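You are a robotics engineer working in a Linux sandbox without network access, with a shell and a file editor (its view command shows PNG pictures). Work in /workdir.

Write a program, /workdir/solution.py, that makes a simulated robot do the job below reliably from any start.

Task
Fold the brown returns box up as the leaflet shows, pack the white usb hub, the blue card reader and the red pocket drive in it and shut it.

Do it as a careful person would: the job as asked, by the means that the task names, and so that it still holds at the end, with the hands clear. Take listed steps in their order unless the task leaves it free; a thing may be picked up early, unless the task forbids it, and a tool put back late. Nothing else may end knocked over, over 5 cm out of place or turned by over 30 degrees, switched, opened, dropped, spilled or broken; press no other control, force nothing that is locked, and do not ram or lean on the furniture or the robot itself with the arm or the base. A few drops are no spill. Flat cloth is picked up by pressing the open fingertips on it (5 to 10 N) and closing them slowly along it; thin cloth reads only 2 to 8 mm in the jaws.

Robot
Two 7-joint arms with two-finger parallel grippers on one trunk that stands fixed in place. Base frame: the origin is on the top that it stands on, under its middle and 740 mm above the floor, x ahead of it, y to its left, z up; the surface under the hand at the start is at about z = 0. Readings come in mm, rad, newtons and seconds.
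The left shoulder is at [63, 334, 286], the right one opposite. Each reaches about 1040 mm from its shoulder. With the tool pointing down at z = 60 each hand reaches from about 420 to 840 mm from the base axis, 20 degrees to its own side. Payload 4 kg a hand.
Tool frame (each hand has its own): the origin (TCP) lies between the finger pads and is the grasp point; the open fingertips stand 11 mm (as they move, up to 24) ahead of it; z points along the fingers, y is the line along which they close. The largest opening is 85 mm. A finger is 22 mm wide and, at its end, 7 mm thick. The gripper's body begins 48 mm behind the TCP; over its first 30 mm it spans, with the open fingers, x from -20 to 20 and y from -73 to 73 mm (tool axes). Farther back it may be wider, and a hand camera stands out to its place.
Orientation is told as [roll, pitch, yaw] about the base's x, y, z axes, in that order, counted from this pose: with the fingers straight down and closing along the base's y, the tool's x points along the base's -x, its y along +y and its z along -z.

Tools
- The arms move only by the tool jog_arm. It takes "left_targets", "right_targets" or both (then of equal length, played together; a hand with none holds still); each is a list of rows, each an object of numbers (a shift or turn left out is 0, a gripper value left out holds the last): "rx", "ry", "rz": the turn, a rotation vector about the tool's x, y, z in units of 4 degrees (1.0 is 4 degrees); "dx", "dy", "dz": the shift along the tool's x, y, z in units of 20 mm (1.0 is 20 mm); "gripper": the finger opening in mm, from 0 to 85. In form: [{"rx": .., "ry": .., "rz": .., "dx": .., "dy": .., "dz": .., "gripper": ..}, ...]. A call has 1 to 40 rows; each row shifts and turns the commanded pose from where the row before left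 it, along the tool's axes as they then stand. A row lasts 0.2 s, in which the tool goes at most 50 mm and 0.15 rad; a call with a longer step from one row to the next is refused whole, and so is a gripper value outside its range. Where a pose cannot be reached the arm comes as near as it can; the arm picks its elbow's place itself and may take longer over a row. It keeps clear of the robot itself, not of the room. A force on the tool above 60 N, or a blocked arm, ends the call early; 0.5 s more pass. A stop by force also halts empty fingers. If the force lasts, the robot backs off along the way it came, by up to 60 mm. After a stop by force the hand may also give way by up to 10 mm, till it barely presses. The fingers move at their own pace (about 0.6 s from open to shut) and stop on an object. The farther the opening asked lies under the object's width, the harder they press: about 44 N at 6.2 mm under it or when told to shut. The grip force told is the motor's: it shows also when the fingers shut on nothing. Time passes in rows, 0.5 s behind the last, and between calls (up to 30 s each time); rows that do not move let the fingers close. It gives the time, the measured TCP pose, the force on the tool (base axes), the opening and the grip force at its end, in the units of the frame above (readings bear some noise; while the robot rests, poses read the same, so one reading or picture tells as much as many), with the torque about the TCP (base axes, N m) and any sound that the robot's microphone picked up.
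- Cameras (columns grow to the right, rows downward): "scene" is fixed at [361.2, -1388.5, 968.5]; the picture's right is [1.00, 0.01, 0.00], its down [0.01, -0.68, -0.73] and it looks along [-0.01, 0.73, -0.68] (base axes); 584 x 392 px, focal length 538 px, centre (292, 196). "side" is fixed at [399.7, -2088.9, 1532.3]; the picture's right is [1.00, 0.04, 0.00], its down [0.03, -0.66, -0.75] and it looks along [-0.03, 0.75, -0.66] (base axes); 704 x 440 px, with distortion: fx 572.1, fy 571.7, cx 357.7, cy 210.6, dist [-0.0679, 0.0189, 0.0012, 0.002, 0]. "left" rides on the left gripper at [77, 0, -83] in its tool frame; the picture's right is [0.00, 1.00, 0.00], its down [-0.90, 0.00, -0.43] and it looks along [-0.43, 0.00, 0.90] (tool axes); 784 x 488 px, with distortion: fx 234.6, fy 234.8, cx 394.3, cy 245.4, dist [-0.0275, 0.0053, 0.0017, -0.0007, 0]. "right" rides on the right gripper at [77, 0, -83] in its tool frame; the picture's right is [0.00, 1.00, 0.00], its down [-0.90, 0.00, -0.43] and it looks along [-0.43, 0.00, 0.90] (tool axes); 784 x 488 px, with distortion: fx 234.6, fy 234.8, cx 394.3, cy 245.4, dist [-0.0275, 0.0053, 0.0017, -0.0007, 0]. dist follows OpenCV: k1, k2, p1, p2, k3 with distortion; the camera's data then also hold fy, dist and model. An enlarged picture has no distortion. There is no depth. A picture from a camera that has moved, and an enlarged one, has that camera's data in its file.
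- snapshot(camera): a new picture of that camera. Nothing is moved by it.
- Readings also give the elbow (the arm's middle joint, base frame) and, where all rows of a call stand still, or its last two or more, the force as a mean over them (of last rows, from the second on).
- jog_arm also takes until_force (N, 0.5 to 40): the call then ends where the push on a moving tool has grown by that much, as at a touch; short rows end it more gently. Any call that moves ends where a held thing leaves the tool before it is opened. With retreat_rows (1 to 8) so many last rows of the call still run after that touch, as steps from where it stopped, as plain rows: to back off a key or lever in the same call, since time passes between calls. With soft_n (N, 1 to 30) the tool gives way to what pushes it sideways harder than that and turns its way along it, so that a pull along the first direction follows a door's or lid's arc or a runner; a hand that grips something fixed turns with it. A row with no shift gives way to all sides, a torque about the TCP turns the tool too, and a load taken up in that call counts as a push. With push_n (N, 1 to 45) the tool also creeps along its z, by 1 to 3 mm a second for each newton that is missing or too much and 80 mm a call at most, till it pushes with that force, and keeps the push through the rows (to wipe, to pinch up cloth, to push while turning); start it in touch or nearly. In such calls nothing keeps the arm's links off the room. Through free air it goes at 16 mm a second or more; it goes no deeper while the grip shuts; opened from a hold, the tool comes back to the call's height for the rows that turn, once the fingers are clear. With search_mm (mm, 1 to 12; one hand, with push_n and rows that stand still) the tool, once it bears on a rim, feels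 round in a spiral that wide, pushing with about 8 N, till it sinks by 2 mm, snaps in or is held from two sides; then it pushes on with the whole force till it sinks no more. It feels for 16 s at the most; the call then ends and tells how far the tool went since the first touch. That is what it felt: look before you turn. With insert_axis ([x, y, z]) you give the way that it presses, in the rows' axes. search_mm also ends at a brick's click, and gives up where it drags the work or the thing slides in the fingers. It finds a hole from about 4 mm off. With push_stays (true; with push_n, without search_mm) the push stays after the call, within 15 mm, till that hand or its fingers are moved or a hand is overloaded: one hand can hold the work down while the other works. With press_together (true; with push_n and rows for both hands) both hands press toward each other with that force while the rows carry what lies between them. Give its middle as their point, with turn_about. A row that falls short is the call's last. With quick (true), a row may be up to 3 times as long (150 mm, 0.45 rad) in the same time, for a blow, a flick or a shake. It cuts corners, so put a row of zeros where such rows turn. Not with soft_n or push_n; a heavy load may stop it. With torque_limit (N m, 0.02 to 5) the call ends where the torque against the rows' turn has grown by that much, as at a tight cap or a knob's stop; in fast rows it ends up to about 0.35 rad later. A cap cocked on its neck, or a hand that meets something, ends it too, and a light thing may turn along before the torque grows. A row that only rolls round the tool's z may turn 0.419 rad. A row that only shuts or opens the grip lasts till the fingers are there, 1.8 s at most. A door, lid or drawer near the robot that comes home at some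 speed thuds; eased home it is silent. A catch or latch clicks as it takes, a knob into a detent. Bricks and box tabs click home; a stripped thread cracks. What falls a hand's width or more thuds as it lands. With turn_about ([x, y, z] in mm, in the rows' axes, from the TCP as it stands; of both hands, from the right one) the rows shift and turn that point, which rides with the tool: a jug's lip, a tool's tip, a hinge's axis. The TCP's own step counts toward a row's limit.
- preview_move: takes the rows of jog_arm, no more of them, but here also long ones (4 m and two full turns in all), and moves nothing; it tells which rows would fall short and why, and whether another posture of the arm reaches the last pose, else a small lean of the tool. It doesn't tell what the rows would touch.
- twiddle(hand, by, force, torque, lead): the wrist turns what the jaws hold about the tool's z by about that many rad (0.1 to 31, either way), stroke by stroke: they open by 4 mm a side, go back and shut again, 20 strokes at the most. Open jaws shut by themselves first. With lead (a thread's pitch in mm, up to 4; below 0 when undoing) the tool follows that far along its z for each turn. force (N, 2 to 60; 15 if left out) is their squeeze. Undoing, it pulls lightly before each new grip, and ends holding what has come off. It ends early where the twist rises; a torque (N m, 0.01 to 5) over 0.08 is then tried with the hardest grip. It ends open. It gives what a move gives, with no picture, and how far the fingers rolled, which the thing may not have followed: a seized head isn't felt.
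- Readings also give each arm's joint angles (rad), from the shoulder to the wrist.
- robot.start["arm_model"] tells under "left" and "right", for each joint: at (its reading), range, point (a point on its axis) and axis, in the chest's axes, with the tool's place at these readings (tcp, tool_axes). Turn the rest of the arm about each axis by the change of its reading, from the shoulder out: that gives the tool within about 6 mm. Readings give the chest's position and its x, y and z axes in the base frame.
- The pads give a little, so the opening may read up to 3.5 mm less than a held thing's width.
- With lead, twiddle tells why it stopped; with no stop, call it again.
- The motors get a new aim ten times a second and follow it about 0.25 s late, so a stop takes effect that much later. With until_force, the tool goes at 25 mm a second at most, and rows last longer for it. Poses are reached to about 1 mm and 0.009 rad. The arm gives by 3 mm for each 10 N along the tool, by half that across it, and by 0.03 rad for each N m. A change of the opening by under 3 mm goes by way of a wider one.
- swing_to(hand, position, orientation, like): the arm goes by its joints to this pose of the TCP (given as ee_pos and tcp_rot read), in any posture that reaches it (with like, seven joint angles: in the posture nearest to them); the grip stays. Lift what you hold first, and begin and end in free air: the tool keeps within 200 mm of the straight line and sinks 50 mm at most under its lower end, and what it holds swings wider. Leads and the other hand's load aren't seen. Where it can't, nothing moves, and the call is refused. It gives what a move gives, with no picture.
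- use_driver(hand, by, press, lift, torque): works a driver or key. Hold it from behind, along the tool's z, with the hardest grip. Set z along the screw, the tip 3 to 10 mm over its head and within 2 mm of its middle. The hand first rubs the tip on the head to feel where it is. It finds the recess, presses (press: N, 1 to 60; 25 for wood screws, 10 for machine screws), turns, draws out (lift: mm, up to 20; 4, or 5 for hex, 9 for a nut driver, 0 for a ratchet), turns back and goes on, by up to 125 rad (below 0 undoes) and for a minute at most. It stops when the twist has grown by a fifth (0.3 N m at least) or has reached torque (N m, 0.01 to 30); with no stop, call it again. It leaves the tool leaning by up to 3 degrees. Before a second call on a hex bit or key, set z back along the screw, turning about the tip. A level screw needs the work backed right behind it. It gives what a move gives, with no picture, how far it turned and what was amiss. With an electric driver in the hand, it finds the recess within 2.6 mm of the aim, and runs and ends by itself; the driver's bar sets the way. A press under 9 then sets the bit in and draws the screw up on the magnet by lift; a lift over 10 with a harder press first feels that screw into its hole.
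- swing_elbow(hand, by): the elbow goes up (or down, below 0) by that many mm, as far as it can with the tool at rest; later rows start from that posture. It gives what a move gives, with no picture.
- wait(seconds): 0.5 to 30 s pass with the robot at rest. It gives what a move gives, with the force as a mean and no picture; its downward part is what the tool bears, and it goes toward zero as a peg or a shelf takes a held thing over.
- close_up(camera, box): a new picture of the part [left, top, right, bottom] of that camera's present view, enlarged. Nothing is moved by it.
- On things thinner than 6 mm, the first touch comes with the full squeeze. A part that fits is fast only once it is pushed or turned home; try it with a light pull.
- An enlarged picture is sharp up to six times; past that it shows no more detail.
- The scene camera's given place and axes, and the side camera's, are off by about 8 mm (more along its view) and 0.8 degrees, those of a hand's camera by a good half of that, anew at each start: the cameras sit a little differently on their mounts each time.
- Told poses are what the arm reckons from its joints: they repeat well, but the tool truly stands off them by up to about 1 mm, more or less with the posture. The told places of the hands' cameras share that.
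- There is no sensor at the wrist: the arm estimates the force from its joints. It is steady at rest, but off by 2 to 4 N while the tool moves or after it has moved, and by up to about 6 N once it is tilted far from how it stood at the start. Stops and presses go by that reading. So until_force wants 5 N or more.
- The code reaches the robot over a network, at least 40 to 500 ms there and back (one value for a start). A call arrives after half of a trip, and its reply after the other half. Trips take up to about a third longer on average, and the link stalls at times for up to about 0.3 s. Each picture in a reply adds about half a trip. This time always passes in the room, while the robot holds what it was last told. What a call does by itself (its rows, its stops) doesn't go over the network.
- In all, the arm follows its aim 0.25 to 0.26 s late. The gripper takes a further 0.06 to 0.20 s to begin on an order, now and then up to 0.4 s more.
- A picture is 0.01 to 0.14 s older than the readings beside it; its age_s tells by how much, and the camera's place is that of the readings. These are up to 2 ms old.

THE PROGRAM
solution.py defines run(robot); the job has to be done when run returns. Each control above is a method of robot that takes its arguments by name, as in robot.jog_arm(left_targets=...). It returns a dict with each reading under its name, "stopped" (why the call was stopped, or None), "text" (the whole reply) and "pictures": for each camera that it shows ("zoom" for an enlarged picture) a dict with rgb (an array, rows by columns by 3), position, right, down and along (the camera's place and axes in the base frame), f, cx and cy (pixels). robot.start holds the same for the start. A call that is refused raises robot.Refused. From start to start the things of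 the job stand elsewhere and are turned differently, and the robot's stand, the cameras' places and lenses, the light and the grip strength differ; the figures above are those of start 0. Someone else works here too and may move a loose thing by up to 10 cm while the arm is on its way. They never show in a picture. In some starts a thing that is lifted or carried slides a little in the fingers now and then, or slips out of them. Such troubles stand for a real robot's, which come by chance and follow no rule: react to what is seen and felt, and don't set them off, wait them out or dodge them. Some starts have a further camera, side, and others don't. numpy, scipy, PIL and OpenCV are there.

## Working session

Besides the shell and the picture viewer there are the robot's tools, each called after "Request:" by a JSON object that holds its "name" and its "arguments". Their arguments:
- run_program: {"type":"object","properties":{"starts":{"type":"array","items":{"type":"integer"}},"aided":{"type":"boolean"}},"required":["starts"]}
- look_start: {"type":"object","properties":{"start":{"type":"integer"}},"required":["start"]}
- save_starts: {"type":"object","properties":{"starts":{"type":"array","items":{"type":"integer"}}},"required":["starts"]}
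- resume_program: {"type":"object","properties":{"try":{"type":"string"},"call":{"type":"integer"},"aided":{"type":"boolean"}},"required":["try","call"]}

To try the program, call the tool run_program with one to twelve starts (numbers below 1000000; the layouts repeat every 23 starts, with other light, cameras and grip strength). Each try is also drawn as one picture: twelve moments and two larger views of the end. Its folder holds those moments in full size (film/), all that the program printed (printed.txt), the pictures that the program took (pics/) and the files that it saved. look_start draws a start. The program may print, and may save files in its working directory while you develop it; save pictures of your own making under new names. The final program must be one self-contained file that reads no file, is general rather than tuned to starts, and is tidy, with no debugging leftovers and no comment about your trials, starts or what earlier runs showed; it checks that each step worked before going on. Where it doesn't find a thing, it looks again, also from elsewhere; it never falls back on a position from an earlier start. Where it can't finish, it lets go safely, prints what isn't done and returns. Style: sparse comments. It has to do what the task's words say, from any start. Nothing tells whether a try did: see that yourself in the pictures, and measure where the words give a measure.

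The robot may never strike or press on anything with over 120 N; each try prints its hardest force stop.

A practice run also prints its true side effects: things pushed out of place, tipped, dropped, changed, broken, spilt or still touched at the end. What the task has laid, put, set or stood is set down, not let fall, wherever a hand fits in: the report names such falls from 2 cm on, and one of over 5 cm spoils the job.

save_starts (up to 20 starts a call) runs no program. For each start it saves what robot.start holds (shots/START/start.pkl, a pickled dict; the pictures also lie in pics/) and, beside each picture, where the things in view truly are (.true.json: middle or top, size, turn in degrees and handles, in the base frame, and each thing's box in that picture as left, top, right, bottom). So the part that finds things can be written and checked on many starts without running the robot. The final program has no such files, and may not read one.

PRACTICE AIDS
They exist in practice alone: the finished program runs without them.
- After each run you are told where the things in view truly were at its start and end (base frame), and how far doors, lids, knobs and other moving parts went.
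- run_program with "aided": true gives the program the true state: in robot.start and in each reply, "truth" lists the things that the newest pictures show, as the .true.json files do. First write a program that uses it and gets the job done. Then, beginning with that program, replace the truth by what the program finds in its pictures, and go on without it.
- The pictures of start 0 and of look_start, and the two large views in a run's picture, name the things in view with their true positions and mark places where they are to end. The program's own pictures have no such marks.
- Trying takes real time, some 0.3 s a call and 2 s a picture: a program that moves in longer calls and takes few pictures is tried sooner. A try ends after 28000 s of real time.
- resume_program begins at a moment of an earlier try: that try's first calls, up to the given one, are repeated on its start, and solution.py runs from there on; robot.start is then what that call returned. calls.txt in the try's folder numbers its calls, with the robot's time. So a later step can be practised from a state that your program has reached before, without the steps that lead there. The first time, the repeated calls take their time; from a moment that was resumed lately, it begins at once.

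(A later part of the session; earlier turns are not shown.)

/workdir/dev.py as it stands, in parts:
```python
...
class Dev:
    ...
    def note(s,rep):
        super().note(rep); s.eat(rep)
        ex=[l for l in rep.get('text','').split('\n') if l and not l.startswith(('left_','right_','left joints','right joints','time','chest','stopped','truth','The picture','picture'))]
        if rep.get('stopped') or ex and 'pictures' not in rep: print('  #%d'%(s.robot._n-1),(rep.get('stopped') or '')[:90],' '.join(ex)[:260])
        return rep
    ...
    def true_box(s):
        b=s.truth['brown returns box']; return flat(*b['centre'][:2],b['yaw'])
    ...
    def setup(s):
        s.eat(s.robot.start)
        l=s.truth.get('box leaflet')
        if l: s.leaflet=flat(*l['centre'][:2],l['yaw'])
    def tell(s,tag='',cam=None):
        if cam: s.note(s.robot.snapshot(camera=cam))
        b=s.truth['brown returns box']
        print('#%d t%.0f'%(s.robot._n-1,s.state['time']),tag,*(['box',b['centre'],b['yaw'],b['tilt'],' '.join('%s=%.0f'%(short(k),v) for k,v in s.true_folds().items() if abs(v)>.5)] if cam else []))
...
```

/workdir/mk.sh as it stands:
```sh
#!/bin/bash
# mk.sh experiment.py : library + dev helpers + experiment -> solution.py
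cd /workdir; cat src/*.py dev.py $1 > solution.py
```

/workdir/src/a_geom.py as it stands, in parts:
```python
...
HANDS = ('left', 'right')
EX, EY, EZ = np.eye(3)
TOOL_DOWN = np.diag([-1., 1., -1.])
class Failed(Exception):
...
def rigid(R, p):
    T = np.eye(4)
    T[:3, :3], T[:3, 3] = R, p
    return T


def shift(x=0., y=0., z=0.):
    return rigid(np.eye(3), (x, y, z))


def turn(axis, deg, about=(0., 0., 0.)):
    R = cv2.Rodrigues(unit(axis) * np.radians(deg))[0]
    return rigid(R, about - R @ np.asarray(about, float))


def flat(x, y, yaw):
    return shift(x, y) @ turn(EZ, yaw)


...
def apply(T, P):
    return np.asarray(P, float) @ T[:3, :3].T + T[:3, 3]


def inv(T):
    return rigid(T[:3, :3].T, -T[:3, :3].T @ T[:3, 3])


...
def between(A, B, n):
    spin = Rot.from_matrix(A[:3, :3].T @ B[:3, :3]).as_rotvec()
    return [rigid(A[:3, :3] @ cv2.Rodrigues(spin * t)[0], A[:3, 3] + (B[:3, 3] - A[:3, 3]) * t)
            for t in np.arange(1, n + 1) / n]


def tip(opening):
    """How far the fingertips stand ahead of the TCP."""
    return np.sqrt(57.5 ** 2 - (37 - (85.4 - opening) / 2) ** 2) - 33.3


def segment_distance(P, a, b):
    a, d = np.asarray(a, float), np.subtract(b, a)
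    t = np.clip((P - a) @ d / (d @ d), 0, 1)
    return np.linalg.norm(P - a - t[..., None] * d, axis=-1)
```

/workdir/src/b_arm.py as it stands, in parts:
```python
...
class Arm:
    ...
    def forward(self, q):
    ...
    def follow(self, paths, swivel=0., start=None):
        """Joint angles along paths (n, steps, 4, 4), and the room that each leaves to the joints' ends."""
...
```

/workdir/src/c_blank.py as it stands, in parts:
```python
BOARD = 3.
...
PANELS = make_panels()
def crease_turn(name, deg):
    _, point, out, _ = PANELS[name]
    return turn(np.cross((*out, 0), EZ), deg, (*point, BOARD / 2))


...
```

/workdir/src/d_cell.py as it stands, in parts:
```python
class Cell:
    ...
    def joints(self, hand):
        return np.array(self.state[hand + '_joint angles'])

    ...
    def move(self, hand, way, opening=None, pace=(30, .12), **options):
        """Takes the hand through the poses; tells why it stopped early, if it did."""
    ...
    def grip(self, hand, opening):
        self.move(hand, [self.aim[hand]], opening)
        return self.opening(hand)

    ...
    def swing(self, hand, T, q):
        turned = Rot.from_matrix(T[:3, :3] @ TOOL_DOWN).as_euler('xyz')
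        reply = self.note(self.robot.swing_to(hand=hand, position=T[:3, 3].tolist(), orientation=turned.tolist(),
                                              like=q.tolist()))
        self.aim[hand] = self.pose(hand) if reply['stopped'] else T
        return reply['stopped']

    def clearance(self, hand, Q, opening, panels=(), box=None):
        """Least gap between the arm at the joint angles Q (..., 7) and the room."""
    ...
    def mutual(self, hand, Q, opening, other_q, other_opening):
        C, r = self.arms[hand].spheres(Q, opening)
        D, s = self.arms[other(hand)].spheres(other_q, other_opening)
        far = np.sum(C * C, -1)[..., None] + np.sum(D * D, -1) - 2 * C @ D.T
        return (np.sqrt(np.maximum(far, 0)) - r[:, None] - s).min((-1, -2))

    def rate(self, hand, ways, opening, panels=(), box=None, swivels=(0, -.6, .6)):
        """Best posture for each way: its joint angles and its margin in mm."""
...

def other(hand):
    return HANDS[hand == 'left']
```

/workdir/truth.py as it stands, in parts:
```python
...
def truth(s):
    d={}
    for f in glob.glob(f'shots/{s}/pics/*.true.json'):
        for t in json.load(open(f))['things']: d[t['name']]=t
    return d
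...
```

```bash
cd /workdir; python3 - <<'E'
s=open('src/d_cell.py').read()
s=s.replace('''

def other(hand):''','''
    def swing_margin(self, hand, a, b, carried=0.):
        """Least gap on the way by the joints from a to b, no worse than need be at its ends."""
        t = np.linspace(0, 1, 6 + int(np.abs(b - a).max() / .12))[:, None]
        Q, opening = a + (b - a) * t, self.opening(hand)
        gap = self.clearance(hand, Q, opening, PANELS if self.box is not None else ())
        gap = np.minimum(gap, self.mutual(hand, Q, opening, self.joints(other(hand)), self.opening(other(hand))) - 15)
        tcp = self.arms[hand].forward(Q)[0][:, 7]
        floor = min(tcp[0, 2], tcp[-1, 2], 130 + carried) - 15
        if tcp[:, 2].min() < max(floor, min(tcp[0, 2], tcp[-1, 2]) - 40) or \\
                segment_distance(tcp, tcp[0], tcp[-1] + 1e-3).max() > 170:
            return -99
        excuse = np.maximum(SAFE - gap[0] - 150 * t[:, 0], SAFE - gap[-1] - 150 * (1 - t[:, 0]))
        return (gap + np.maximum(excuse + 2, 0)).min()

    def stopovers(self, hand, a, b):
        arm, rng = self.arms[hand], np.random.default_rng(self.state['time'].__hash__() % 9973)
        for spread in (0, .1, .2, .3, .45):
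            for _ in range(12):
                q = a + (b - a) * rng.choice((0, .5, 1) if spread == 0 else (0, .25, .5, .75, 1))
                q = q + rng.normal(0, spread, 7)
                P, _, R = arm.forward(q[None])
                T = rigid(R[0], P[0, 7] + EZ * rng.uniform(20, 260))
                Q, room = arm.follow(T[None, None], start=q)
                if room[0] > .05:
                    yield T, Q[0, 0]

    def travel(self, hand, T, q):
        """Goes to the pose T in the posture q by a free way."""
        a = self.joints(hand)
        route = []
        if self.swing_margin(hand, a, q) < SAFE:
            starts, ends, route = [], [], None
            for via in self.stopovers(hand, a, q):
                first, last = self.swing_margin(hand, a, via[1]) >= SAFE, self.swing_margin(hand, via[1], q) >= SAFE
                pairs = [[via]] * (first and last) + [[via, e] for e in ends if first] + [[s, via] for s in starts if last]
                route = next((r for r in pairs if len(r) == 1 or self.swing_margin(hand, r[0][1], r[1][1]) >= SAFE), None)
                if route:
                    break
                starts += [via] * first
                ends += [via] * last
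            if not route:
                raise Failed('no free way for the %s hand' % hand)
        for pose, posture in route + [(T, q)]:
            if self.swing(hand, pose, posture):
                raise Failed('the %s arm was stopped on its way' % hand)

    def begin(self, hand, ways, opening, panels=(), costs=0.):
        """Picks the best of the ways and goes to its beginning; gives its number."""
        Q, margin = self.rate(hand, ways, opening, panels)
        for i in np.nonzero(margin > 0)[0]:
            gap = self.mutual(hand, Q[i], opening, self.joints(other(hand)), self.opening(other(hand))).min()
            margin[i] = min(margin[i], gap - 15)
        effort = np.abs(Q[:, 0] - self.joints(hand)).max(1)
        best = np.argmax(np.where(margin > 3, margin - 2 * effort - np.resize(costs, len(Q)), -1e3))
        if margin[best] <= 3:
            raise Failed('the %s hand cannot get there' % hand)
        self.travel(hand, ways[best % len(ways)][0], Q[best, 0])
        return best % len(ways)


SAFE = 25


def other(hand):''')
open('src/d_cell.py','w').write(s)
E
cat > ops.py <<'E'


def leaning(tilt, azimuth, spin=0):
    """Tool axes with the body leaning toward the azimuth; with no spin, the camera is on its upper side."""
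    return turn(EZ, azimuth) @ turn(EY, tilt) @ rigid(TOOL_DOWN, (0, 0, 0)) @ turn(EZ, spin)


def touching(point, axes, toward, opening=0):
    """Pose in which the part of the fingertips that is farthest in the given direction lies at the point."""
    d = axes[:3, :3].T @ toward
    corner = np.where(np.abs(d[:2]) > .02, np.sign(d[:2]), 0) * (11, opening / 2 + 7)
    return shift(*point) @ axes @ shift(-corner[0], -corner[1], -tip(opening))


def raised(T, height):
    return shift(z=height) @ T


def hold_ways(points):
    ways, costs = [], []
    for point in points:
        for tilt, azimuth, spin in [(0, 0, s) for s in range(0, 360, 90)] + \
                [(t, a, 0) for t in (15, 30, 45) for a in range(0, 360, 30)]:
            T = touching((*point, BOARD), leaning(tilt, azimuth, spin), -EZ)
            ways.append([raised(T, 110), T])
            costs.append(tilt / 10)
    return ways, costs


def crease_way(name, along, radius, angles, spin, folds={}, inset=0.):
    _, point, out, _ = PANELS[name]
    out = np.array((*out, 0.))
    start = np.array((*point, 0.)) * np.abs(out) + along * (1 - np.abs(out)) * (1, 1, 0)
    axes = leaning(0, 0, spin)
    ins = np.resize(inset, len(angles))
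    return [touching(apply(crease_turn(name, a), start + out * (radius - i)), axes, -out - EZ) for a, i in zip(angles, ins)]


class Job(Cell):
    def team(self, ways, opening, holds, panels=(), box=None, costs=0.):
        """Best choice of working hand, way and hold: margin, hand, way's number, its joints, hold, its joints."""
        box = self.box if box is None else box
        holds, hold_costs = holds
        best = (-99, -99)
        for hand in HANDS:
            Q, margin = self.rate(hand, [box @ np.array(w) for w in ways], opening, panels, box)
            if margin.max() <= 0:
                continue
            H, hold_margin = self.rate(other(hand), [box @ np.array(w) for w in holds], 0, PANELS, box)
            price, hold_price = np.resize(costs, len(Q)), np.resize(hold_costs, len(H))
            for j in np.argsort(hold_price - hold_margin)[:40]:
                if hold_margin[j] <= 0 or hold_margin[j] - hold_price[j] < best[0]:
                    continue
                some = np.argsort(price - margin)[:8]
                gap = self.mutual(hand, Q[some], opening, H[j, -1], 0).min(1) - 20
                least = np.minimum(np.minimum(margin[some], gap), hold_margin[j])
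                k = np.argmax(least - price[some])
                score = least[k] - price[some[k]] - hold_price[j]
                if score > best[0]:
                    best = (score, least[k], hand, some[k] % len(ways), Q[some[k]], holds[j % len(holds)], H[j])
        return best[1:]

    def touch(self, hand, T, beyond=6):
        """Comes down onto what lies under the pose; tells how much higher than expected it is."""
        self.move(hand, [raised(T, 25), raised(T, 5)])
        if not self.move(hand, [raised(T, -beyond)], pace=(1.5, .1), until_force=5):
            raise Failed('nothing felt under the %s hand' % hand)
        return self.pose(hand)[2, 3] - T[2, 3]

    def press(self, hand, force, stays=True):
        down = self.aim[hand][:3, :3].T @ -EZ
        self.move(hand, [self.aim[hand]] * 8, push_n=force, push_stays=stays, insert_axis=down.tolist())
E
cat > e1.py <<'E'
class X(Dev,Job): pass
def uv(u,v): return (u+v)/2**.5,(v-u)/2**.5
def run(robot):
    x=X(robot); x.setup(); x.box=x.true_box(); h='right'
    for n,(u,v) in(('white usb hub',(940,-200)),('blue card reader',(930,-90)),('red pocket drive',(780,220))):
        t=x.truth[n]; A=flat(*t['centre'][:2],t['yaw']); G=flat(*uv(u,v),45)
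        ways=[]
        for s in(0,180):
          for s2 in(0,180):
            g=shift(z=26)@leaning(0,0,s); g2=shift(z=26)@leaning(0,0,s2)
            ways.append([raised(A@g,110),A@g,raised(A@g,30),*between(raised(A@g,30),raised(G@g2,30),5),G@g2,raised(G@g2,90)])
        w=ways[x.begin(h,ways,70)]
        x.move(h,w[:2],t['size'][1]+22); print(x.grip(h,0)); x.move(h,w[2:-1]); x.grip(h,t['size'][1]+15); x.move(h,w[-1:])
    goal=flat(*uv(640,-55),45)
    ways=[]
    for s in range(0,360,90):
        g=touching((40,-40,3),leaning(0,0,s),-EZ,85)
        ways.append([raised(x.box@g,110),x.box@g,*[b@g for b in between(x.box,goal,4)],raised(goal@g,150)])
    w=ways[x.begin(h,ways,85)]
    x.grip(h,85); print('touch',x.touch(h,w[1])); x.hand(h)
    x.move(h,[x.aim[h]]*3+w[2:-1],pace=(12,.05),push_n=8); x.hand(h)
    x.move(h,w[-1:]); x.tell('dragged',h); print(goal[:2,3])
E
cat ops.py e1.py > /tmp/e.py; ./mk.sh /tmp/e.py
```

```text
(no output)
```

Request:
{"name": "run_program", "arguments": {"starts": [22], "aided": true}}

```text
start 22: the program crashed; ended at 46 s after 18 calls; force stops 0; side effects: none; picture: runs/023_start22/film.png
truly, at the start (base frame, mm): brown returns box middle [245.0, -306.0, 2.0], turned 44.0 degrees; white usb hub middle [475.0, -635.0, 9.0], turned 104.0 degrees; brown returns box inside top [244.0, -305.0, 3.0], turned 44.0 degrees; blue card reader middle [448.0, -490.0, 9.0], turned -36.0 degrees; red pocket drive middle [559.0, -428.0, 8.0], turned -60.0 degrees; box leaflet middle [420.0, -53.0, 133.0], turned -55.0 degrees; brown returns box inner wall middle [361.0, -427.0, 2.0], turned to -0.0 degrees (shut 90.0, open 0.0); brown returns box wall top middle [340.0, -405.0, 2.0], turned to -0.0 degrees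 (shut 90.0, open 0.0); brown returns box front wall middle [320.0, -384.0, 2.0], turned to -0.0 degrees (shut 90.0, open 0.0); brown returns box left front ear middle [231.0, -469.0, 2.0], turned to -0.0 degrees (shut 90.0, open 0.0); brown returns box right front ear middle [408.0, -298.0, 2.0], turned to -0.0 degrees (shut 90.0, open 0.0); brown returns box right side middle [333.0, -220.0, 2.0], turned to 0.0 degrees (shut 90.0, open 0.0)
truly, at the end (base frame, mm): brown returns box middle [245.0, -306.0, 2.0], turned 44.0 degrees; white usb hub middle [523.0, -806.0, 9.0], turned 45.0 degrees; brown returns box inside top [244.0, -305.0, 3.0], turned 44.0 degrees; blue card reader middle [554.0, -659.0, 9.0], turned -108.0 degrees; red pocket drive middle [707.0, -396.0, 8.0], turned -135.0 degrees; box leaflet middle [420.0, -53.0, 133.0], turned -55.0 degrees; brown returns box right front ear middle [408.0, -298.0, 2.0], turned to -0.0 degrees (shut 90.0, open 0.0); brown returns box inner wall middle [361.0, -427.0, 2.0], turned to -0.0 degrees (shut 90.0, open 0.0); brown returns box wall top middle [340.0, -405.0, 2.0], turned to -0.0 degrees (shut 90.0, open 0.0); brown returns box front wall middle [320.0, -384.0, 2.0], turned to -0.0 degrees (shut 90.0, open 0.0); brown returns box right side middle [333.0, -220.0, 2.0], turned to 0.0 degrees (shut 90.0, open 0.0)
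truly, parts that move: brown returns box inner wall turns from 90 (shut) to 0 (open) degrees: -0 at the start, -0 to -0 on the way, -0 at the end; brown returns box wall top turns from 90 (shut) to 0 (open) degrees: -0 at the start, -0 to -0 on the way, -0 at the end; brown returns box front wall turns from 90 (shut) to 0 (open) degrees: -0 at the start, -0 to -0 on the way, -0 at the end; brown returns box left front ear turns from 90 (shut) to 0 (open) degrees: -0 at the start, -0 to -0 on the way, -0 at the end; brown returns box right front ear turns from 90 (shut) to 0 (open) degrees: -0 at the start, -0 to -0 on the way, -0 at the end; brown returns box right side turns from 90 (shut) to 0 (open) degrees: 0 at the start, 0 to 0 on the way, 0 at the end; brown returns box left side turns from 90 (shut) to 0 (open) degrees: 0 at the start, 0 to 0 on the way, 0 at the end; brown returns box back wall turns from 90 (shut) to 0 (open) degrees: -0 at the start, -0 to -0 on the way, -0 at the end
32.0
42.1
  #10 stopped in row 17 (right hand): the held thing left the tool; the commanded pose is now th 
49.9
Traceback (most recent call last):
  File "solution.py", line 527, in run
    w=ways[x.begin(h,ways,85)]
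           ~~~~~~~^^^^^^^^^^^
  File "solution.py", line 390, in begin
    raise Failed('the %s hand cannot get there' % hand)
<run_path>.Failed: the right hand cannot get there
```

```bash
cd /workdir; cat > e1.py <<'E'
class X(Dev,Job): pass
def uv(u,v): return (u+v)/2**.5,(v-u)/2**.5
def run(robot):
    x=X(robot); x.leaflet=flat(420,-53,-55); x.box=flat(245,-306,44); h='right'
    for A,w_,(u,v) in((flat(554,-659,-108),42,(930,-90)),):
        G=flat(*uv(u,v),45)
        ways=[]
        for s in(0,180):
          for s2 in(0,180):
            g=shift(z=24)@leaning(0,0,s); g2=shift(z=24)@leaning(0,0,s2)
            ways.append([raised(A@g,110),A@g,raised(A@g,15),*between(raised(A@g,15),raised(G@g2,15),5),G@g2,raised(G@g2,90)])
        w=ways[x.begin(h,ways,70)]
        x.move(h,w[:2],w_+22); print(x.grip(h,0)); x.move(h,w[2:-1],pace=(15,.08)); x.grip(h,w_+15); x.move(h,w[-1:])
    goal=flat(*uv(640,-55),45)
    ways=[]
    for P in((40,-40,3),(0,-108,3),(50,-108,3)):
      for s in range(0,360,90):
        g=touching(P,leaning(0,0,s),-EZ,85)
        if abs(g[0,1])>.5 and P[0]>45: continue
        ways.append([raised(x.box@g,110),x.box@g,*[b@g for b in between(x.box,goal,4)],raised(goal@g,150)])
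    i=x.begin(h,ways,85); w=ways[i]; print(i)
    x.grip(h,85); print('touch',x.touch(h,w[1])); x.hand(h)
    x.move(h,[x.aim[h]]*3+w[2:-1],pace=(12,.05),push_n=8); x.hand(h)
    x.move(h,w[-1:]); x.tell('dragged',h); print(goal[:2,3])
E
cat > m <<'E'
#!/bin/bash
cd /workdir; cat src/*.py dev.py ops.py e1.py > solution.py; python3 -m py_compile solution.py
E
chmod +x m; ./m; cat runs/023_start22/calls.txt | tail -3
```

```text
16 42.9 s jog_arm
17 44.1 s jog_arm
18 45.4 s jog_arm
```

Request:
{"name": "resume_program", "arguments": {"try": "runs/023_start22", "call": 18, "aided": true}}

```text
start 22: the program ran to its end; ended at 76 s after 13 calls; force stops 0; side effects: none; picture: runs/024_start22/film.png
truly, at the start (base frame, mm): brown returns box middle [245.0, -306.0, 2.0], turned 44.0 degrees; white usb hub middle [475.0, -635.0, 9.0], turned 104.0 degrees; brown returns box inside top [244.0, -305.0, 3.0], turned 44.0 degrees; blue card reader middle [448.0, -490.0, 9.0], turned -36.0 degrees; red pocket drive middle [559.0, -428.0, 8.0], turned -60.0 degrees; box leaflet middle [420.0, -53.0, 133.0], turned -55.0 degrees; brown returns box inner wall middle [361.0, -427.0, 2.0], turned to -0.0 degrees (shut 90.0, open 0.0); brown returns box wall top middle [340.0, -405.0, 2.0], turned to -0.0 degrees (shut 90.0, open 0.0); brown returns box front wall middle [320.0, -384.0, 2.0], turned to -0.0 degrees (shut 90.0, open 0.0); brown returns box left front ear middle [231.0, -469.0, 2.0], turned to -0.0 degrees (shut 90.0, open 0.0); brown returns box right front ear middle [408.0, -298.0, 2.0], turned to -0.0 degrees (shut 90.0, open 0.0); brown returns box right side middle [333.0, -220.0, 2.0], turned to 0.0 degrees (shut 90.0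, open 0.0)
truly, at the end (base frame, mm): brown returns box middle [377.0, -441.0, 2.0], turned 39.0 degrees; white usb hub middle [523.0, -806.0, 9.0], turned 45.0 degrees; brown returns box inside top [376.0, -440.0, 3.0], turned 39.0 degrees; blue card reader middle [594.0, -721.0, 9.0], turned -135.0 degrees; red pocket drive middle [707.0, -396.0, 8.0], turned -135.0 degrees; brown returns box inner wall middle [484.0, -571.0, 2.0], turned to 0.1 degrees (shut 90.0, open 0.0); brown returns box wall top middle [465.0, -548.0, 2.0], turned to 0.3 degrees (shut 90.0, open 0.0); brown returns box front wall middle [446.0, -525.0, 2.0], turned to -0.0 degrees (shut 90.0, open 0.0); brown returns box right front ear middle [541.0, -447.0, 2.0], turned to 0.1 degrees (shut 90.0, open 0.0); brown returns box right side middle [473.0, -363.0, 2.0], turned to 0.1 degrees (shut 90.0, open 0.0); brown returns box left front ear middle [351.0, -603.0, 2.0], turned to 0.2 degrees (shut 90.0, open 0.0); box leaflet middle [420.0, -53.0, 133.0], turned -55.0 degrees; brown returns box left side middle [282.0, -520.0, 2.0], turned to 0.1 degrees (shut 90.0, open 0.0); brown returns box back wall middle [309.0, -358.0, 2.0], turned to -0.0 degrees (shut 90.0, open 0.0); brown returns box right back ear middle [404.0, -280.0, 2.0], turned to 0.0 degrees (shut 90.0, open 0.0); brown returns box left back ear middle [214.0, -436.0, 2.0], turned to 0.1 degrees (shut 90.0, open 0.0)
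truly, parts that move: brown returns box inner wall turns from 90 (shut) to 0 (open) degrees: -0 at the start, -0 to 0.1 on the way, 0.1 at the end; brown returns box wall top turns from 90 (shut) to 0 (open) degrees: -0 at the start, -0 to 0.3 on the way, 0.3 at the end; brown returns box front wall turns from 90 (shut) to 0 (open) degrees: -0 at the start, -0 to -0 on the way, -0 at the end; brown returns box left front ear turns from 90 (shut) to 0 (open) degrees: -0 at the start, -0 to 0.2 on the way, 0.2 at the end; brown returns box right front ear turns from 90 (shut) to 0 (open) degrees: -0 at the start, -0 to 0.1 on the way, 0.1 at the end; brown returns box right side turns from 90 (shut) to 0 (open) degrees: 0 at the start, 0 to 0.1 on the way, 0.1 at the end; brown returns box left side turns from 90 (shut) to 0 (open) degrees: 0 at the start, 0 to 0.1 on the way, 0.1 at the end; brown returns box back wall turns from 90 (shut) to 0 (open) degrees: -0 at the start, -0 to -0 on the way, -0 at the end
42.1
8
  #10 stopped in row 6 (right hand): the force on the tool changed by as much as was asked; the  
touch -0.08155723828665984
#10 t68  r tip [  50.1 -108.2    3. ] lag [0. 0. 0.] F [-0.8 -1.1  1.7] op 85.3
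#11 t74  r tip [  44.7 -357.2    2.1] lag [0. 0. 0.] F [0.5 3.3 8.5] op 85.5
#13 t76 dragged box [377.0, -441.0, 2.0] 39.0 0 
[ 413.7 -491.4]
```

View /workdir/runs/024_start22/film.png

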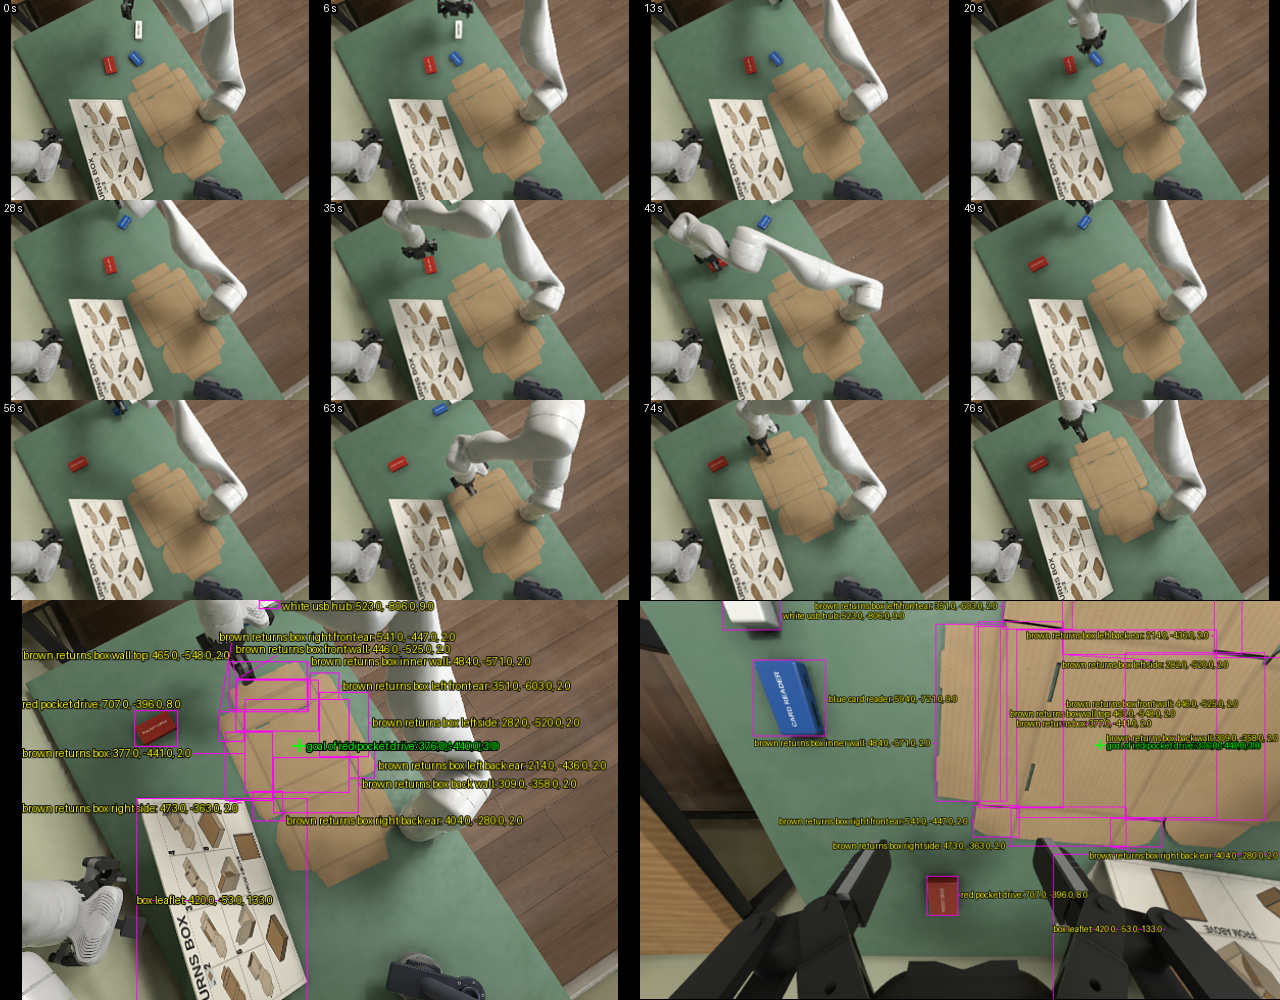

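```bash
cd /workdir; cat >> ops.py <<'E'

    def drag(self, hand, goal, points=((0, -30, 3), (40, 0, 3))):
        ways = []
        for P in points:
            for s in range(0, 360, 90):
                g = touching(P, leaning(0, 0, s), -EZ, 85)
                ways.append([raised(self.box @ g, 110), self.box @ g, *[b @ g for b in between(self.box, goal, 4)], raised(goal @ g, 150)])
        w = ways[self.begin(hand, ways, 85)]
        self.grip(hand, 85)
        self.touch(hand, w[1])
        self.press(hand, 12, False)
        self.move(hand, w[2:-1], pace=(10, .05), push_n=12)
        self.move(hand, w[-1:])

    def set_team(self, ways, opening, holds, panels=(), costs=0., force=30):
        margin, hand, i, Q, hold, H = self.team(ways, opening, holds, panels, costs=costs)
        way, hold = [self.box @ T for T in ways[i]], [self.box @ T for T in hold]
        print('team', margin, hand, i, 'hold', apply(inv(self.box), hold[1][:3, 3]), inv(self.box)[:3, :3] @ hold[1][:3, 2] * 10)
        self.grip(hand, opening)
        self.grip(other(hand), 0)
        self.travel(hand, way[0], Q[0])
        self.travel(other(hand), hold[0], H[0])
        self.touch(other(hand), hold[1])
        self.press(other(hand), force)
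        return hand, i, way, hold[0]
E
cat > e1.py <<'E'
class X(Dev,Job): pass
def uv(u,v): return (u+v)/2**.5,(v-u)/2**.5
def run(robot):
    x=X(robot); x.leaflet=flat(420,-53,-55); x.box=flat(377,-441,39); h='right'
    x.drag(h,flat(*uv(640,-55),45)); x.tell('dragged',h); x.box=x.true_box()
    s=1; name=('side',s)
    A=[0,5,10,15,20,30,45,60,75,90,105,120,133]
    ways=[]
    for y in (0,-30):
      for sp in range(0,360,90):
        w=crease_way(name,y,53.5,[0,0,45,90,133],sp,inset=[-8,0,0,0,0])
        ways.append([raised(w[0],120),*w,raised(w[-1],100)])
    h,i,w,back=x.set_team(ways,0,hold_ways([(-s*60,30),(-s*60,60),(-s*30,60)]))
    x.hand(other(h),'hold')
    y,sp=(0,-30)[i//4],i%4*90
    dz=x.touch(h,w[1]); print('dz',dz)
    x.tell('',h)
    W=lambda a,ins:[raised(x.box@T,dz) for T in crease_way(name,y,53.5,a,sp,inset=ins)]
    x.move(h,[raised(T,.3) for T in W([0,0],[-8,12])],pace=(3,.1)); x.hand(h,'pre'); x.hand(other(h))
    for a,ins in(([4,8,12],12),([16,20,25,30],12),([40,50,60],[10,8,6]),([70,80,90],[5,4,3]),([100,110,120,133],[2,1,0,0])):
        x.move(h,W(a,ins),pace=(3,.1)); x.hand(h,a[-1]); x.tell('',h)
    x.hand(other(h))
E
./m
```

```text
(no output)
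```

Request:
{"name": "resume_program", "arguments": {"try": "runs/024_start22", "call": 31, "aided": true}}

```text
start 22: the program crashed; ended at 95 s after 11 calls; force stops 0; side effects: none; picture: runs/025_start22/film.png
truly, at the start (base frame, mm): brown returns box middle [245.0, -306.0, 2.0], turned 44.0 degrees; white usb hub middle [475.0, -635.0, 9.0], turned 104.0 degrees; brown returns box inside top [244.0, -305.0, 3.0], turned 44.0 degrees; blue card reader middle [448.0, -490.0, 9.0], turned -36.0 degrees; red pocket drive middle [559.0, -428.0, 8.0], turned -60.0 degrees; box leaflet middle [420.0, -53.0, 133.0], turned -55.0 degrees; brown returns box inner wall middle [361.0, -427.0, 2.0], turned to -0.0 degrees (shut 90.0, open 0.0); brown returns box wall top middle [340.0, -405.0, 2.0], turned to -0.0 degrees (shut 90.0, open 0.0); brown returns box front wall middle [320.0, -384.0, 2.0], turned to -0.0 degrees (shut 90.0, open 0.0); brown returns box left front ear middle [231.0, -469.0, 2.0], turned to -0.0 degrees (shut 90.0, open 0.0); brown returns box right front ear middle [408.0, -298.0, 2.0], turned to -0.0 degrees (shut 90.0, open 0.0); brown returns box right side middle [333.0, -220.0, 2.0], turned to 0.0 degrees (shut 90.0, open 0.0)
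truly, at the end (base frame, mm): brown returns box middle [402.0, -477.0, 2.0], turned 42.0 degrees; white usb hub middle [523.0, -806.0, 9.0], turned 45.0 degrees; brown returns box inside top [401.0, -476.0, 3.0], turned 42.0 degrees; blue card reader middle [594.0, -721.0, 9.0], turned -135.0 degrees; red pocket drive middle [707.0, -396.0, 8.0], turned -135.0 degrees; brown returns box right side middle [494.0, -395.0, 2.0], turned to 0.3 degrees (shut 90.0, open 0.0); brown returns box right front ear middle [565.0, -476.0, 2.0], turned to 0.1 degrees (shut 90.0, open 0.0); brown returns box right back ear middle [422.0, -315.0, 2.0], turned to 0.1 degrees (shut 90.0, open 0.0); brown returns box front wall middle [474.0, -558.0, 2.0], turned to -0.0 degrees (shut 90.0, open 0.0); brown returns box wall top middle [494.0, -580.0, 2.0], turned to 0.3 degrees (shut 90.0, open 0.0); brown returns box back wall middle [330.0, -396.0, 2.0], turned to 0.0 degrees (shut 90.0, open 0.0); brown returns box inner wall middle [514.0, -602.0, 2.0], turned to 0.1 degrees (shut 90.0, open 0.0); brown returns box right lid wing middle [343.0, -242.0, 2.0], turned to 0.1 degrees (shut 90.0, open 0.0); box leaflet middle [420.0, -53.0, 133.0], turned -55.0 degrees; brown returns box lid middle [261.0, -320.0, 2.0], turned to -0.0 degrees (shut 90.0, open 0.0); brown returns box left side middle [310.0, -559.0, 2.0], turned to 0.2 degrees (shut 90.0, open 0.0)
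truly, parts that move: brown returns box inner wall turns from 90 (shut) to 0 (open) degrees: -0 at the start, -0 to 0.1 on the way, 0.1 at the end; brown returns box wall top turns from 90 (shut) to 0 (open) degrees: -0 at the start, -0 to 0.3 on the way, 0.3 at the end; brown returns box front wall turns from 90 (shut) to 0 (open) degrees: -0 at the start, -0 to -0 on the way, -0 at the end; brown returns box left front ear turns from 90 (shut) to 0 (open) degrees: -0 at the start, -0 to 0.2 on the way, 0.1 at the end; brown returns box right front ear turns from 90 (shut) to 0 (open) degrees: -0 at the start, -0 to 0.1 on the way, 0.1 at the end; brown returns box right side turns from 90 (shut) to 0 (open) degrees: 0 at the start, 0 to 0.3 on the way, 0.3 at the end; brown returns box left side turns from 90 (shut) to 0 (open) degrees: 0 at the start, 0 to 0.2 on the way, 0.2 at the end; brown returns box back wall turns from 90 (shut) to 0 (open) degrees: -0 at the start, -0 to -0 on the way, 0 at the end
  #4 stopped in row 7 (right hand): the force on the tool changed by as much as was asked; the  
  #7 stopped in row 3 (right hand): the held thing left the tool; the commanded pose is now the 
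#8 t89 dragged box [402.0, -477.0, 2.0] 42.0 0 
team 40.0 right 4 hold [-55.4  67.9  27.7] [-3.5 -6.1 -7.1]
Traceback (most recent call last):
  File "solution.py", line 546, in run
    h,i,w,back=x.set_team(ways,0,hold_ways([(-s*60,30),(-s*60,60),(-s*30,60)]))
               ~~~~~~~~~~^^^^^^^^^^^^^^^^^^^^^^^^^^^^^^^^^^^^^^^^^^^^^^^^^^^^^^
  File "solution.py", line 530, in set_team
    self.travel(other(hand), hold[0], H[0])
    ~~~~~~~~~~~^^^^^^^^^^^^^^^^^^^^^^^^^^^^
  File "solution.py", line 369, in travel
    pairs = [[via]] * (first and last) + [[via, e] for e in ends if first] + [[s, via] for s in starts if last]
            ~~~~~~~~^~~~~~~~~~~~~~~~~~
TypeError: can't multiply sequence by non-int of type 'numpy.bool'
```

```bash
cd /workdir; python3 - <<'E'
s=open('src/d_cell.py').read()
s=s.replace("first, last = self.swing_margin(hand, a, via[1]) >= SAFE, self.swing_margin(hand, via[1], q) >= SAFE","first, last = (bool(self.swing_margin(hand, *leg) >= SAFE) for leg in ((a, via[1]), (via[1], q)))")
open('src/d_cell.py','w').write(s)
s=open('e1.py').read()
s=s.replace("x.box=flat(377,-441,39)","x.box=flat(402,-477,42)").replace("x.drag(h,flat(*uv(640,-55),45)); x.tell('dragged',h); x.box=x.true_box()","x.move(h,[raised(x.aim[h],120)])")
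open('e1.py','w').write(s)
s=open('dev.py').read()
s=s.replace("if rep.get('stopped') or ex","if 'as much as was asked' in (rep.get('stopped') or ''): return rep\n        if rep.get('stopped') or ex")
open('dev.py','w').write(s)
E
./m
```

```text
(no output)
```

Request:
{"name": "resume_program", "arguments": {"try": "runs/025_start22", "call": 39, "aided": true}}

```text
start 22: the program ran to its end; ended at 134 s after 24 calls; force stops 0; side effects: ret box is still touched; picture: runs/026_start22/film.png
truly, at the start (base frame, mm): brown returns box middle [245.0, -306.0, 2.0], turned 44.0 degrees; white usb hub middle [475.0, -635.0, 9.0], turned 104.0 degrees; brown returns box inside top [244.0, -305.0, 3.0], turned 44.0 degrees; blue card reader middle [448.0, -490.0, 9.0], turned -36.0 degrees; red pocket drive middle [559.0, -428.0, 8.0], turned -60.0 degrees; box leaflet middle [420.0, -53.0, 133.0], turned -55.0 degrees; brown returns box inner wall middle [361.0, -427.0, 2.0], turned to -0.0 degrees (shut 90.0, open 0.0); brown returns box wall top middle [340.0, -405.0, 2.0], turned to -0.0 degrees (shut 90.0, open 0.0); brown returns box front wall middle [320.0, -384.0, 2.0], turned to -0.0 degrees (shut 90.0, open 0.0); brown returns box left front ear middle [231.0, -469.0, 2.0], turned to -0.0 degrees (shut 90.0, open 0.0); brown returns box right front ear middle [408.0, -298.0, 2.0], turned to -0.0 degrees (shut 90.0, open 0.0); brown returns box right side middle [333.0, -220.0, 2.0], turned to 0.0 degrees (shut 90.0, open 0.0)
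truly, at the end (base frame, mm): brown returns box middle [404.0, -489.0, 2.0], turned 41.0 degrees; white usb hub middle [523.0, -806.0, 9.0], turned 45.0 degrees; brown returns box inside top [403.0, -488.0, 3.0], turned 41.0 degrees; blue card reader middle [594.0, -721.0, 9.0], turned -135.0 degrees; red pocket drive middle [707.0, -396.0, 8.0], turned -135.0 degrees; brown returns box back wall middle [332.0, -408.0, 2.0], turned to 0.3 degrees (shut 90.0, open 0.0); brown returns box right side middle [496.0, -408.0, 2.0], turned to 0.1 degrees (shut 90.0, open 0.0); brown returns box left back ear middle [240.0, -489.0, 2.0], turned to 0.3 degrees (shut 90.0, open 0.0); brown returns box left side middle [311.0, -570.0, 2.0], turned to 0.2 degrees (shut 90.0, open 0.0); brown returns box right front ear middle [567.0, -489.0, 2.0], turned to 0.1 degrees (shut 90.0, open 0.0); brown returns box front wall middle [475.0, -571.0, 2.0], turned to 0.1 degrees (shut 90.0, open 0.0); brown returns box right back ear middle [425.0, -327.0, 2.0], turned to 0.1 degrees (shut 90.0, open 0.0); brown returns box lid middle [265.0, -330.0, 2.0], turned to -0.3 degrees (shut 90.0, open 0.0); brown returns box wall top middle [495.0, -593.0, 2.0], turned to 0.2 degrees (shut 90.0, open 0.0); brown returns box left lid wing middle [178.0, -402.0, 2.0], turned to 0.0 degrees (shut 90.0, open 0.0); brown returns box inner wall middle [514.0, -615.0, 2.0], turned to 0.1 degrees (shut 90.0, open 0.0)
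truly, parts that move: brown returns box inner wall turns from 90 (shut) to 0 (open) degrees: -0 at the start, -0 to 0.1 on the way, 0.1 at the end; brown returns box wall top turns from 90 (shut) to 0 (open) degrees: -0 at the start, -0 to 0.3 on the way, 0.2 at the end; brown returns box front wall turns from 90 (shut) to 0 (open) degrees: -0 at the start, -0 to 0.2 on the way, 0.1 at the end; brown returns box left front ear turns from 90 (shut) to 0 (open) degrees: -0 at the start, -0 to 0.2 on the way, 0.2 at the end; brown returns box right front ear turns from 90 (shut) to 0 (open) degrees: -0 at the start, -0 to 0.1 on the way, 0.1 at the end; brown returns box right side turns from 90 (shut) to 0 (open) degrees: 0 at the start, 0 to 10.2 on the way, 0.1 at the end; brown returns box left side turns from 90 (shut) to 0 (open) degrees: 0.1 at the start, 0.1 to 0.2 on the way, 0.2 at the end; brown returns box back wall turns from 90 (shut) to 0 (open) degrees: -0 at the start, -0 to 0.3 on the way, 0.3 at the end
team 40.0 right 4 hold [-55.4  67.9  27.7] [-3.5 -6.1 -7.1]
#10 t113 hold l tip [-66.7  46.4  10.6] lag [0. 0. 0.] F [ 4.6 10.2 28. ] op 0.0
dz 0.08321924470060083
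#13 t117  box [405.0, -485.0, 2.0] 42.0 0 
#14 t120 pre r tip [154.5 -32.1   2. ] lag [ 5.2 -1.9  1.6] F [ 9.9 -3.5 -0.4] op 0.0
#14 t120  l tip [-68.8  44.3  10.5] lag [-1.9 -2.  -0.2] F [ 1.3  7.3 27.5] op 0.0
#15 t121 12 r tip [153.1 -32.5   9.2] lag [ 4.4 -2.2  0.4] F [ 9.6 -4.  -3.5] op 0.0
#16 t121  box [404.0, -488.0, 2.0] 41.0 0 side+=10
#17 t123 30 r tip [142.7 -29.3  20.6] lag [-1.4  0.7 -0.5] F [ 1.7 -0.1  0.1] op 0.0
#18 t123  box [404.0, -489.0, 2.0] 41.0 0 
#19 t126 60 r tip [131.1 -29.9  42. ] lag [-1.4  0.2  0. ] F [ 1.9 -0.6  0. ] op 0.0
#20 t126  box [404.0, -489.0, 2.0] 41.0 0 
#21 t129 90 r tip [107.3 -30.1  52.5] lag [-1.6 -0.1  0.4] F [ 1.2 -0.7 -1.3] op 0.0
#22 t129  box [404.0, -489.0, 2.0] 41.0 0 
#23 t133 133 r tip [ 70.1 -30.1  41.6] lag [-1.9 -0.1 -0.2] F [0.8 1.  0. ] op 0.0
#24 t133  box [404.0, -489.0, 2.0] 41.0 0 
#24 t133  l tip [-70.1  43.8  10.7] lag [-3.2 -2.5 -0.1] F [ 0.8  6.8 29.2] op 0.0
```

```bash
cd /workdir; cat > e1.py <<'E'
class X(Dev,Job): pass
def run(robot):
    x=X(robot); x.leaflet=flat(420,-53,-55); x.box=flat(404,-489,41); h='right'
    s=1; name=('side',s); y=10; sp=0; dz=0.08
    W=lambda a,ins:[raised(x.box@T,dz) for T in crease_way(name,y,53.5,a,sp,inset=ins)]
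    x.move(h,[raised(W([0],-8)[0],40),raised(W([0],-8)[0],3)])
    x.move(h,[raised(T,z) for T,z in zip(W([0,0,0],[-8,0,9]),(-.5,-.5,-2.5))],pace=(3,.1)); x.hand(h,'pre'); x.hand(other(h))
    for a,ins in(([0,4],9),([8],9),([12],9),([16],9),([20,25,30],9),([40,50,60],[8,7,6]),([70,80,90],[5,4,3]),([100,110,120,133],[2,1,0,0])):
        x.move(h,W(a,ins),pace=(2,.1)); x.hand(h,a[-1]); x.tell('',h)
    x.hand(other(h))
E
./m
```

```text
(no output)
```

Request:
{"name": "resume_program", "arguments": {"try": "runs/026_start22", "call": 63, "aided": true}}

```text
start 22: the program ran to its end; ended at 161 s after 18 calls; force stops 0; side effects: ret box is still touched; picture: runs/027_start22/film.png
truly, at the start (base frame, mm): brown returns box middle [245.0, -306.0, 2.0], turned 44.0 degrees; white usb hub middle [475.0, -635.0, 9.0], turned 104.0 degrees; brown returns box inside top [244.0, -305.0, 3.0], turned 44.0 degrees; blue card reader middle [448.0, -490.0, 9.0], turned -36.0 degrees; red pocket drive middle [559.0, -428.0, 8.0], turned -60.0 degrees; box leaflet middle [420.0, -53.0, 133.0], turned -55.0 degrees; brown returns box inner wall middle [361.0, -427.0, 2.0], turned to -0.0 degrees (shut 90.0, open 0.0); brown returns box wall top middle [340.0, -405.0, 2.0], turned to -0.0 degrees (shut 90.0, open 0.0); brown returns box front wall middle [320.0, -384.0, 2.0], turned to -0.0 degrees (shut 90.0, open 0.0); brown returns box left front ear middle [231.0, -469.0, 2.0], turned to -0.0 degrees (shut 90.0, open 0.0); brown returns box right front ear middle [408.0, -298.0, 2.0], turned to -0.0 degrees (shut 90.0, open 0.0); brown returns box right side middle [333.0, -220.0, 2.0], turned to 0.0 degrees (shut 90.0, open 0.0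)
truly, at the end (base frame, mm): brown returns box middle [403.0, -491.0, 2.0], turned 41.0 degrees; white usb hub middle [523.0, -806.0, 9.0], turned 45.0 degrees; brown returns box inside top [402.0, -490.0, 3.0], turned 41.0 degrees; blue card reader middle [594.0, -721.0, 9.0], turned -135.0 degrees; red pocket drive middle [707.0, -396.0, 8.0], turned -135.0 degrees; brown returns box back wall middle [332.0, -409.0, 2.0], turned to 0.3 degrees (shut 90.0, open 0.0); brown returns box right side middle [496.0, -410.0, 5.0], turned to 7.8 degrees (shut 90.0, open 0.0); brown returns box left back ear middle [240.0, -490.0, 2.0], turned to 0.3 degrees (shut 90.0, open 0.0); brown returns box left side middle [310.0, -572.0, 2.0], turned to 0.2 degrees (shut 90.0, open 0.0); brown returns box right back ear middle [425.0, -329.0, 5.0], turned to 0.1 degrees (shut 90.0, open 0.0); brown returns box right front ear middle [566.0, -492.0, 5.0], turned to 0.1 degrees (shut 90.0, open 0.0); brown returns box front wall middle [474.0, -573.0, 2.0], turned to 0.1 degrees (shut 90.0, open 0.0); brown returns box lid middle [265.0, -331.0, 2.0], turned to -0.3 degrees (shut 90.0, open 0.0); brown returns box left lid wing middle [178.0, -403.0, 2.0], turned to 0.0 degrees (shut 90.0, open 0.0); brown returns box wall top middle [494.0, -595.0, 2.0], turned to 0.2 degrees (shut 90.0, open 0.0); brown returns box left front ear middle [381.0, -653.0, 2.0], turned to 0.2 degrees (shut 90.0, open 0.0)
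truly, parts that move: brown returns box inner wall turns from 90 (shut) to 0 (open) degrees: -0 at the start, -0 to 0.1 on the way, 0.1 at the end; brown returns box wall top turns from 90 (shut) to 0 (open) degrees: -0 at the start, -0 to 0.3 on the way, 0.2 at the end; brown returns box front wall turns from 90 (shut) to 0 (open) degrees: -0 at the start, -0 to 0.2 on the way, 0.1 at the end; brown returns box left front ear turns from 90 (shut) to 0 (open) degrees: -0 at the start, -0 to 0.2 on the way, 0.2 at the end; brown returns box right front ear turns from 90 (shut) to 0 (open) degrees: -0 at the start, -0 to 0.1 on the way, 0.1 at the end; brown returns box right side turns from 90 (shut) to 0 (open) degrees: 0 at the start, 0 to 25.9 on the way, 7.8 at the end; brown returns box left side turns from 90 (shut) to 0 (open) degrees: 0.2 at the start, 0.2 to 0.2 on the way, 0.2 at the end; brown returns box back wall turns from 90 (shut) to 0 (open) degrees: 0 at the start, 0 to 0.3 on the way, 0.3 at the end
#2 t138 pre r tip [159.6   9.5   0.1] lag [ 7.1 -0.4  2.5] F [10.2 -1.4 -0.5] op 0.0
#2 t138  l tip [-64.8  52.7  10.4] lag [-0.3 -0.2  0. ] F [ 1.5  5.5 28.8] op 0.0
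#3 t140 4 r tip [158.9   9.3   4.6] lag [ 6.5 -0.7  1.4] F [ 8.7 -1.1 -1.9] op 0.0
#4 t140  box [403.0, -490.0, 2.0] 41.0 0 side+=5
#5 t141 8 r tip [158.    9.3   7.2] lag [ 5.8 -0.7  0.9] F [ 9.3 -1.8 -2.6] op 0.0
#6 t141  box [403.0, -491.0, 2.0] 41.0 0 side+=8
#7 t143 12 r tip [157.6   9.    9.9] lag [ 5.9 -0.9  0.5] F [ 9.2 -2.8 -4.4] op 0.0
#8 t143  box [403.0, -491.0, 2.0] 41.0 0 side+=11
#9 t144 16 r tip [156.7   9.   13.6] lag [ 5.6 -0.9  1.2] F [ 8.5 -2.6 -5.6] op 0.0
#10 t144  box [403.0, -491.0, 2.0] 41.0 0 side+=15
#11 t147 30 r tip [153.4   9.1  23.3] lag [ 6.2 -0.9  0.8] F [ 9.5 -1.5 -2. ] op 0.0
#12 t147  box [403.0, -491.0, 2.0] 41.0 0 side+=26
#13 t151 60 r tip [132.9   9.7  41.4] lag [ 0.3 -0.4 -0.6] F [ 1.   0.4 -1.1] op 0.0
#14 t151  box [403.0, -491.0, 2.0] 41.0 0 side+=8
#15 t155 90 r tip [109.4  10.5  52. ] lag [ 0.3  0.5 -0.1] F [ 1.2 -1.4 -1.4] op 0.0
#16 t155  box [403.0, -491.0, 2.0] 41.0 0 side+=8
#17 t160 133 r tip [72.5 10.1 41.4] lag [ 0.3  0.  -0.3] F [ 1.1 -1.   0.1] op 0.0
#18 t160  box [403.0, -491.0, 2.0] 41.0 0 side+=8
#18 t160  l tip [-65.5  52.2  10.8] lag [-1.  -0.7  0.4] F [ 0.1  1.6 28.6] op 0.0
```

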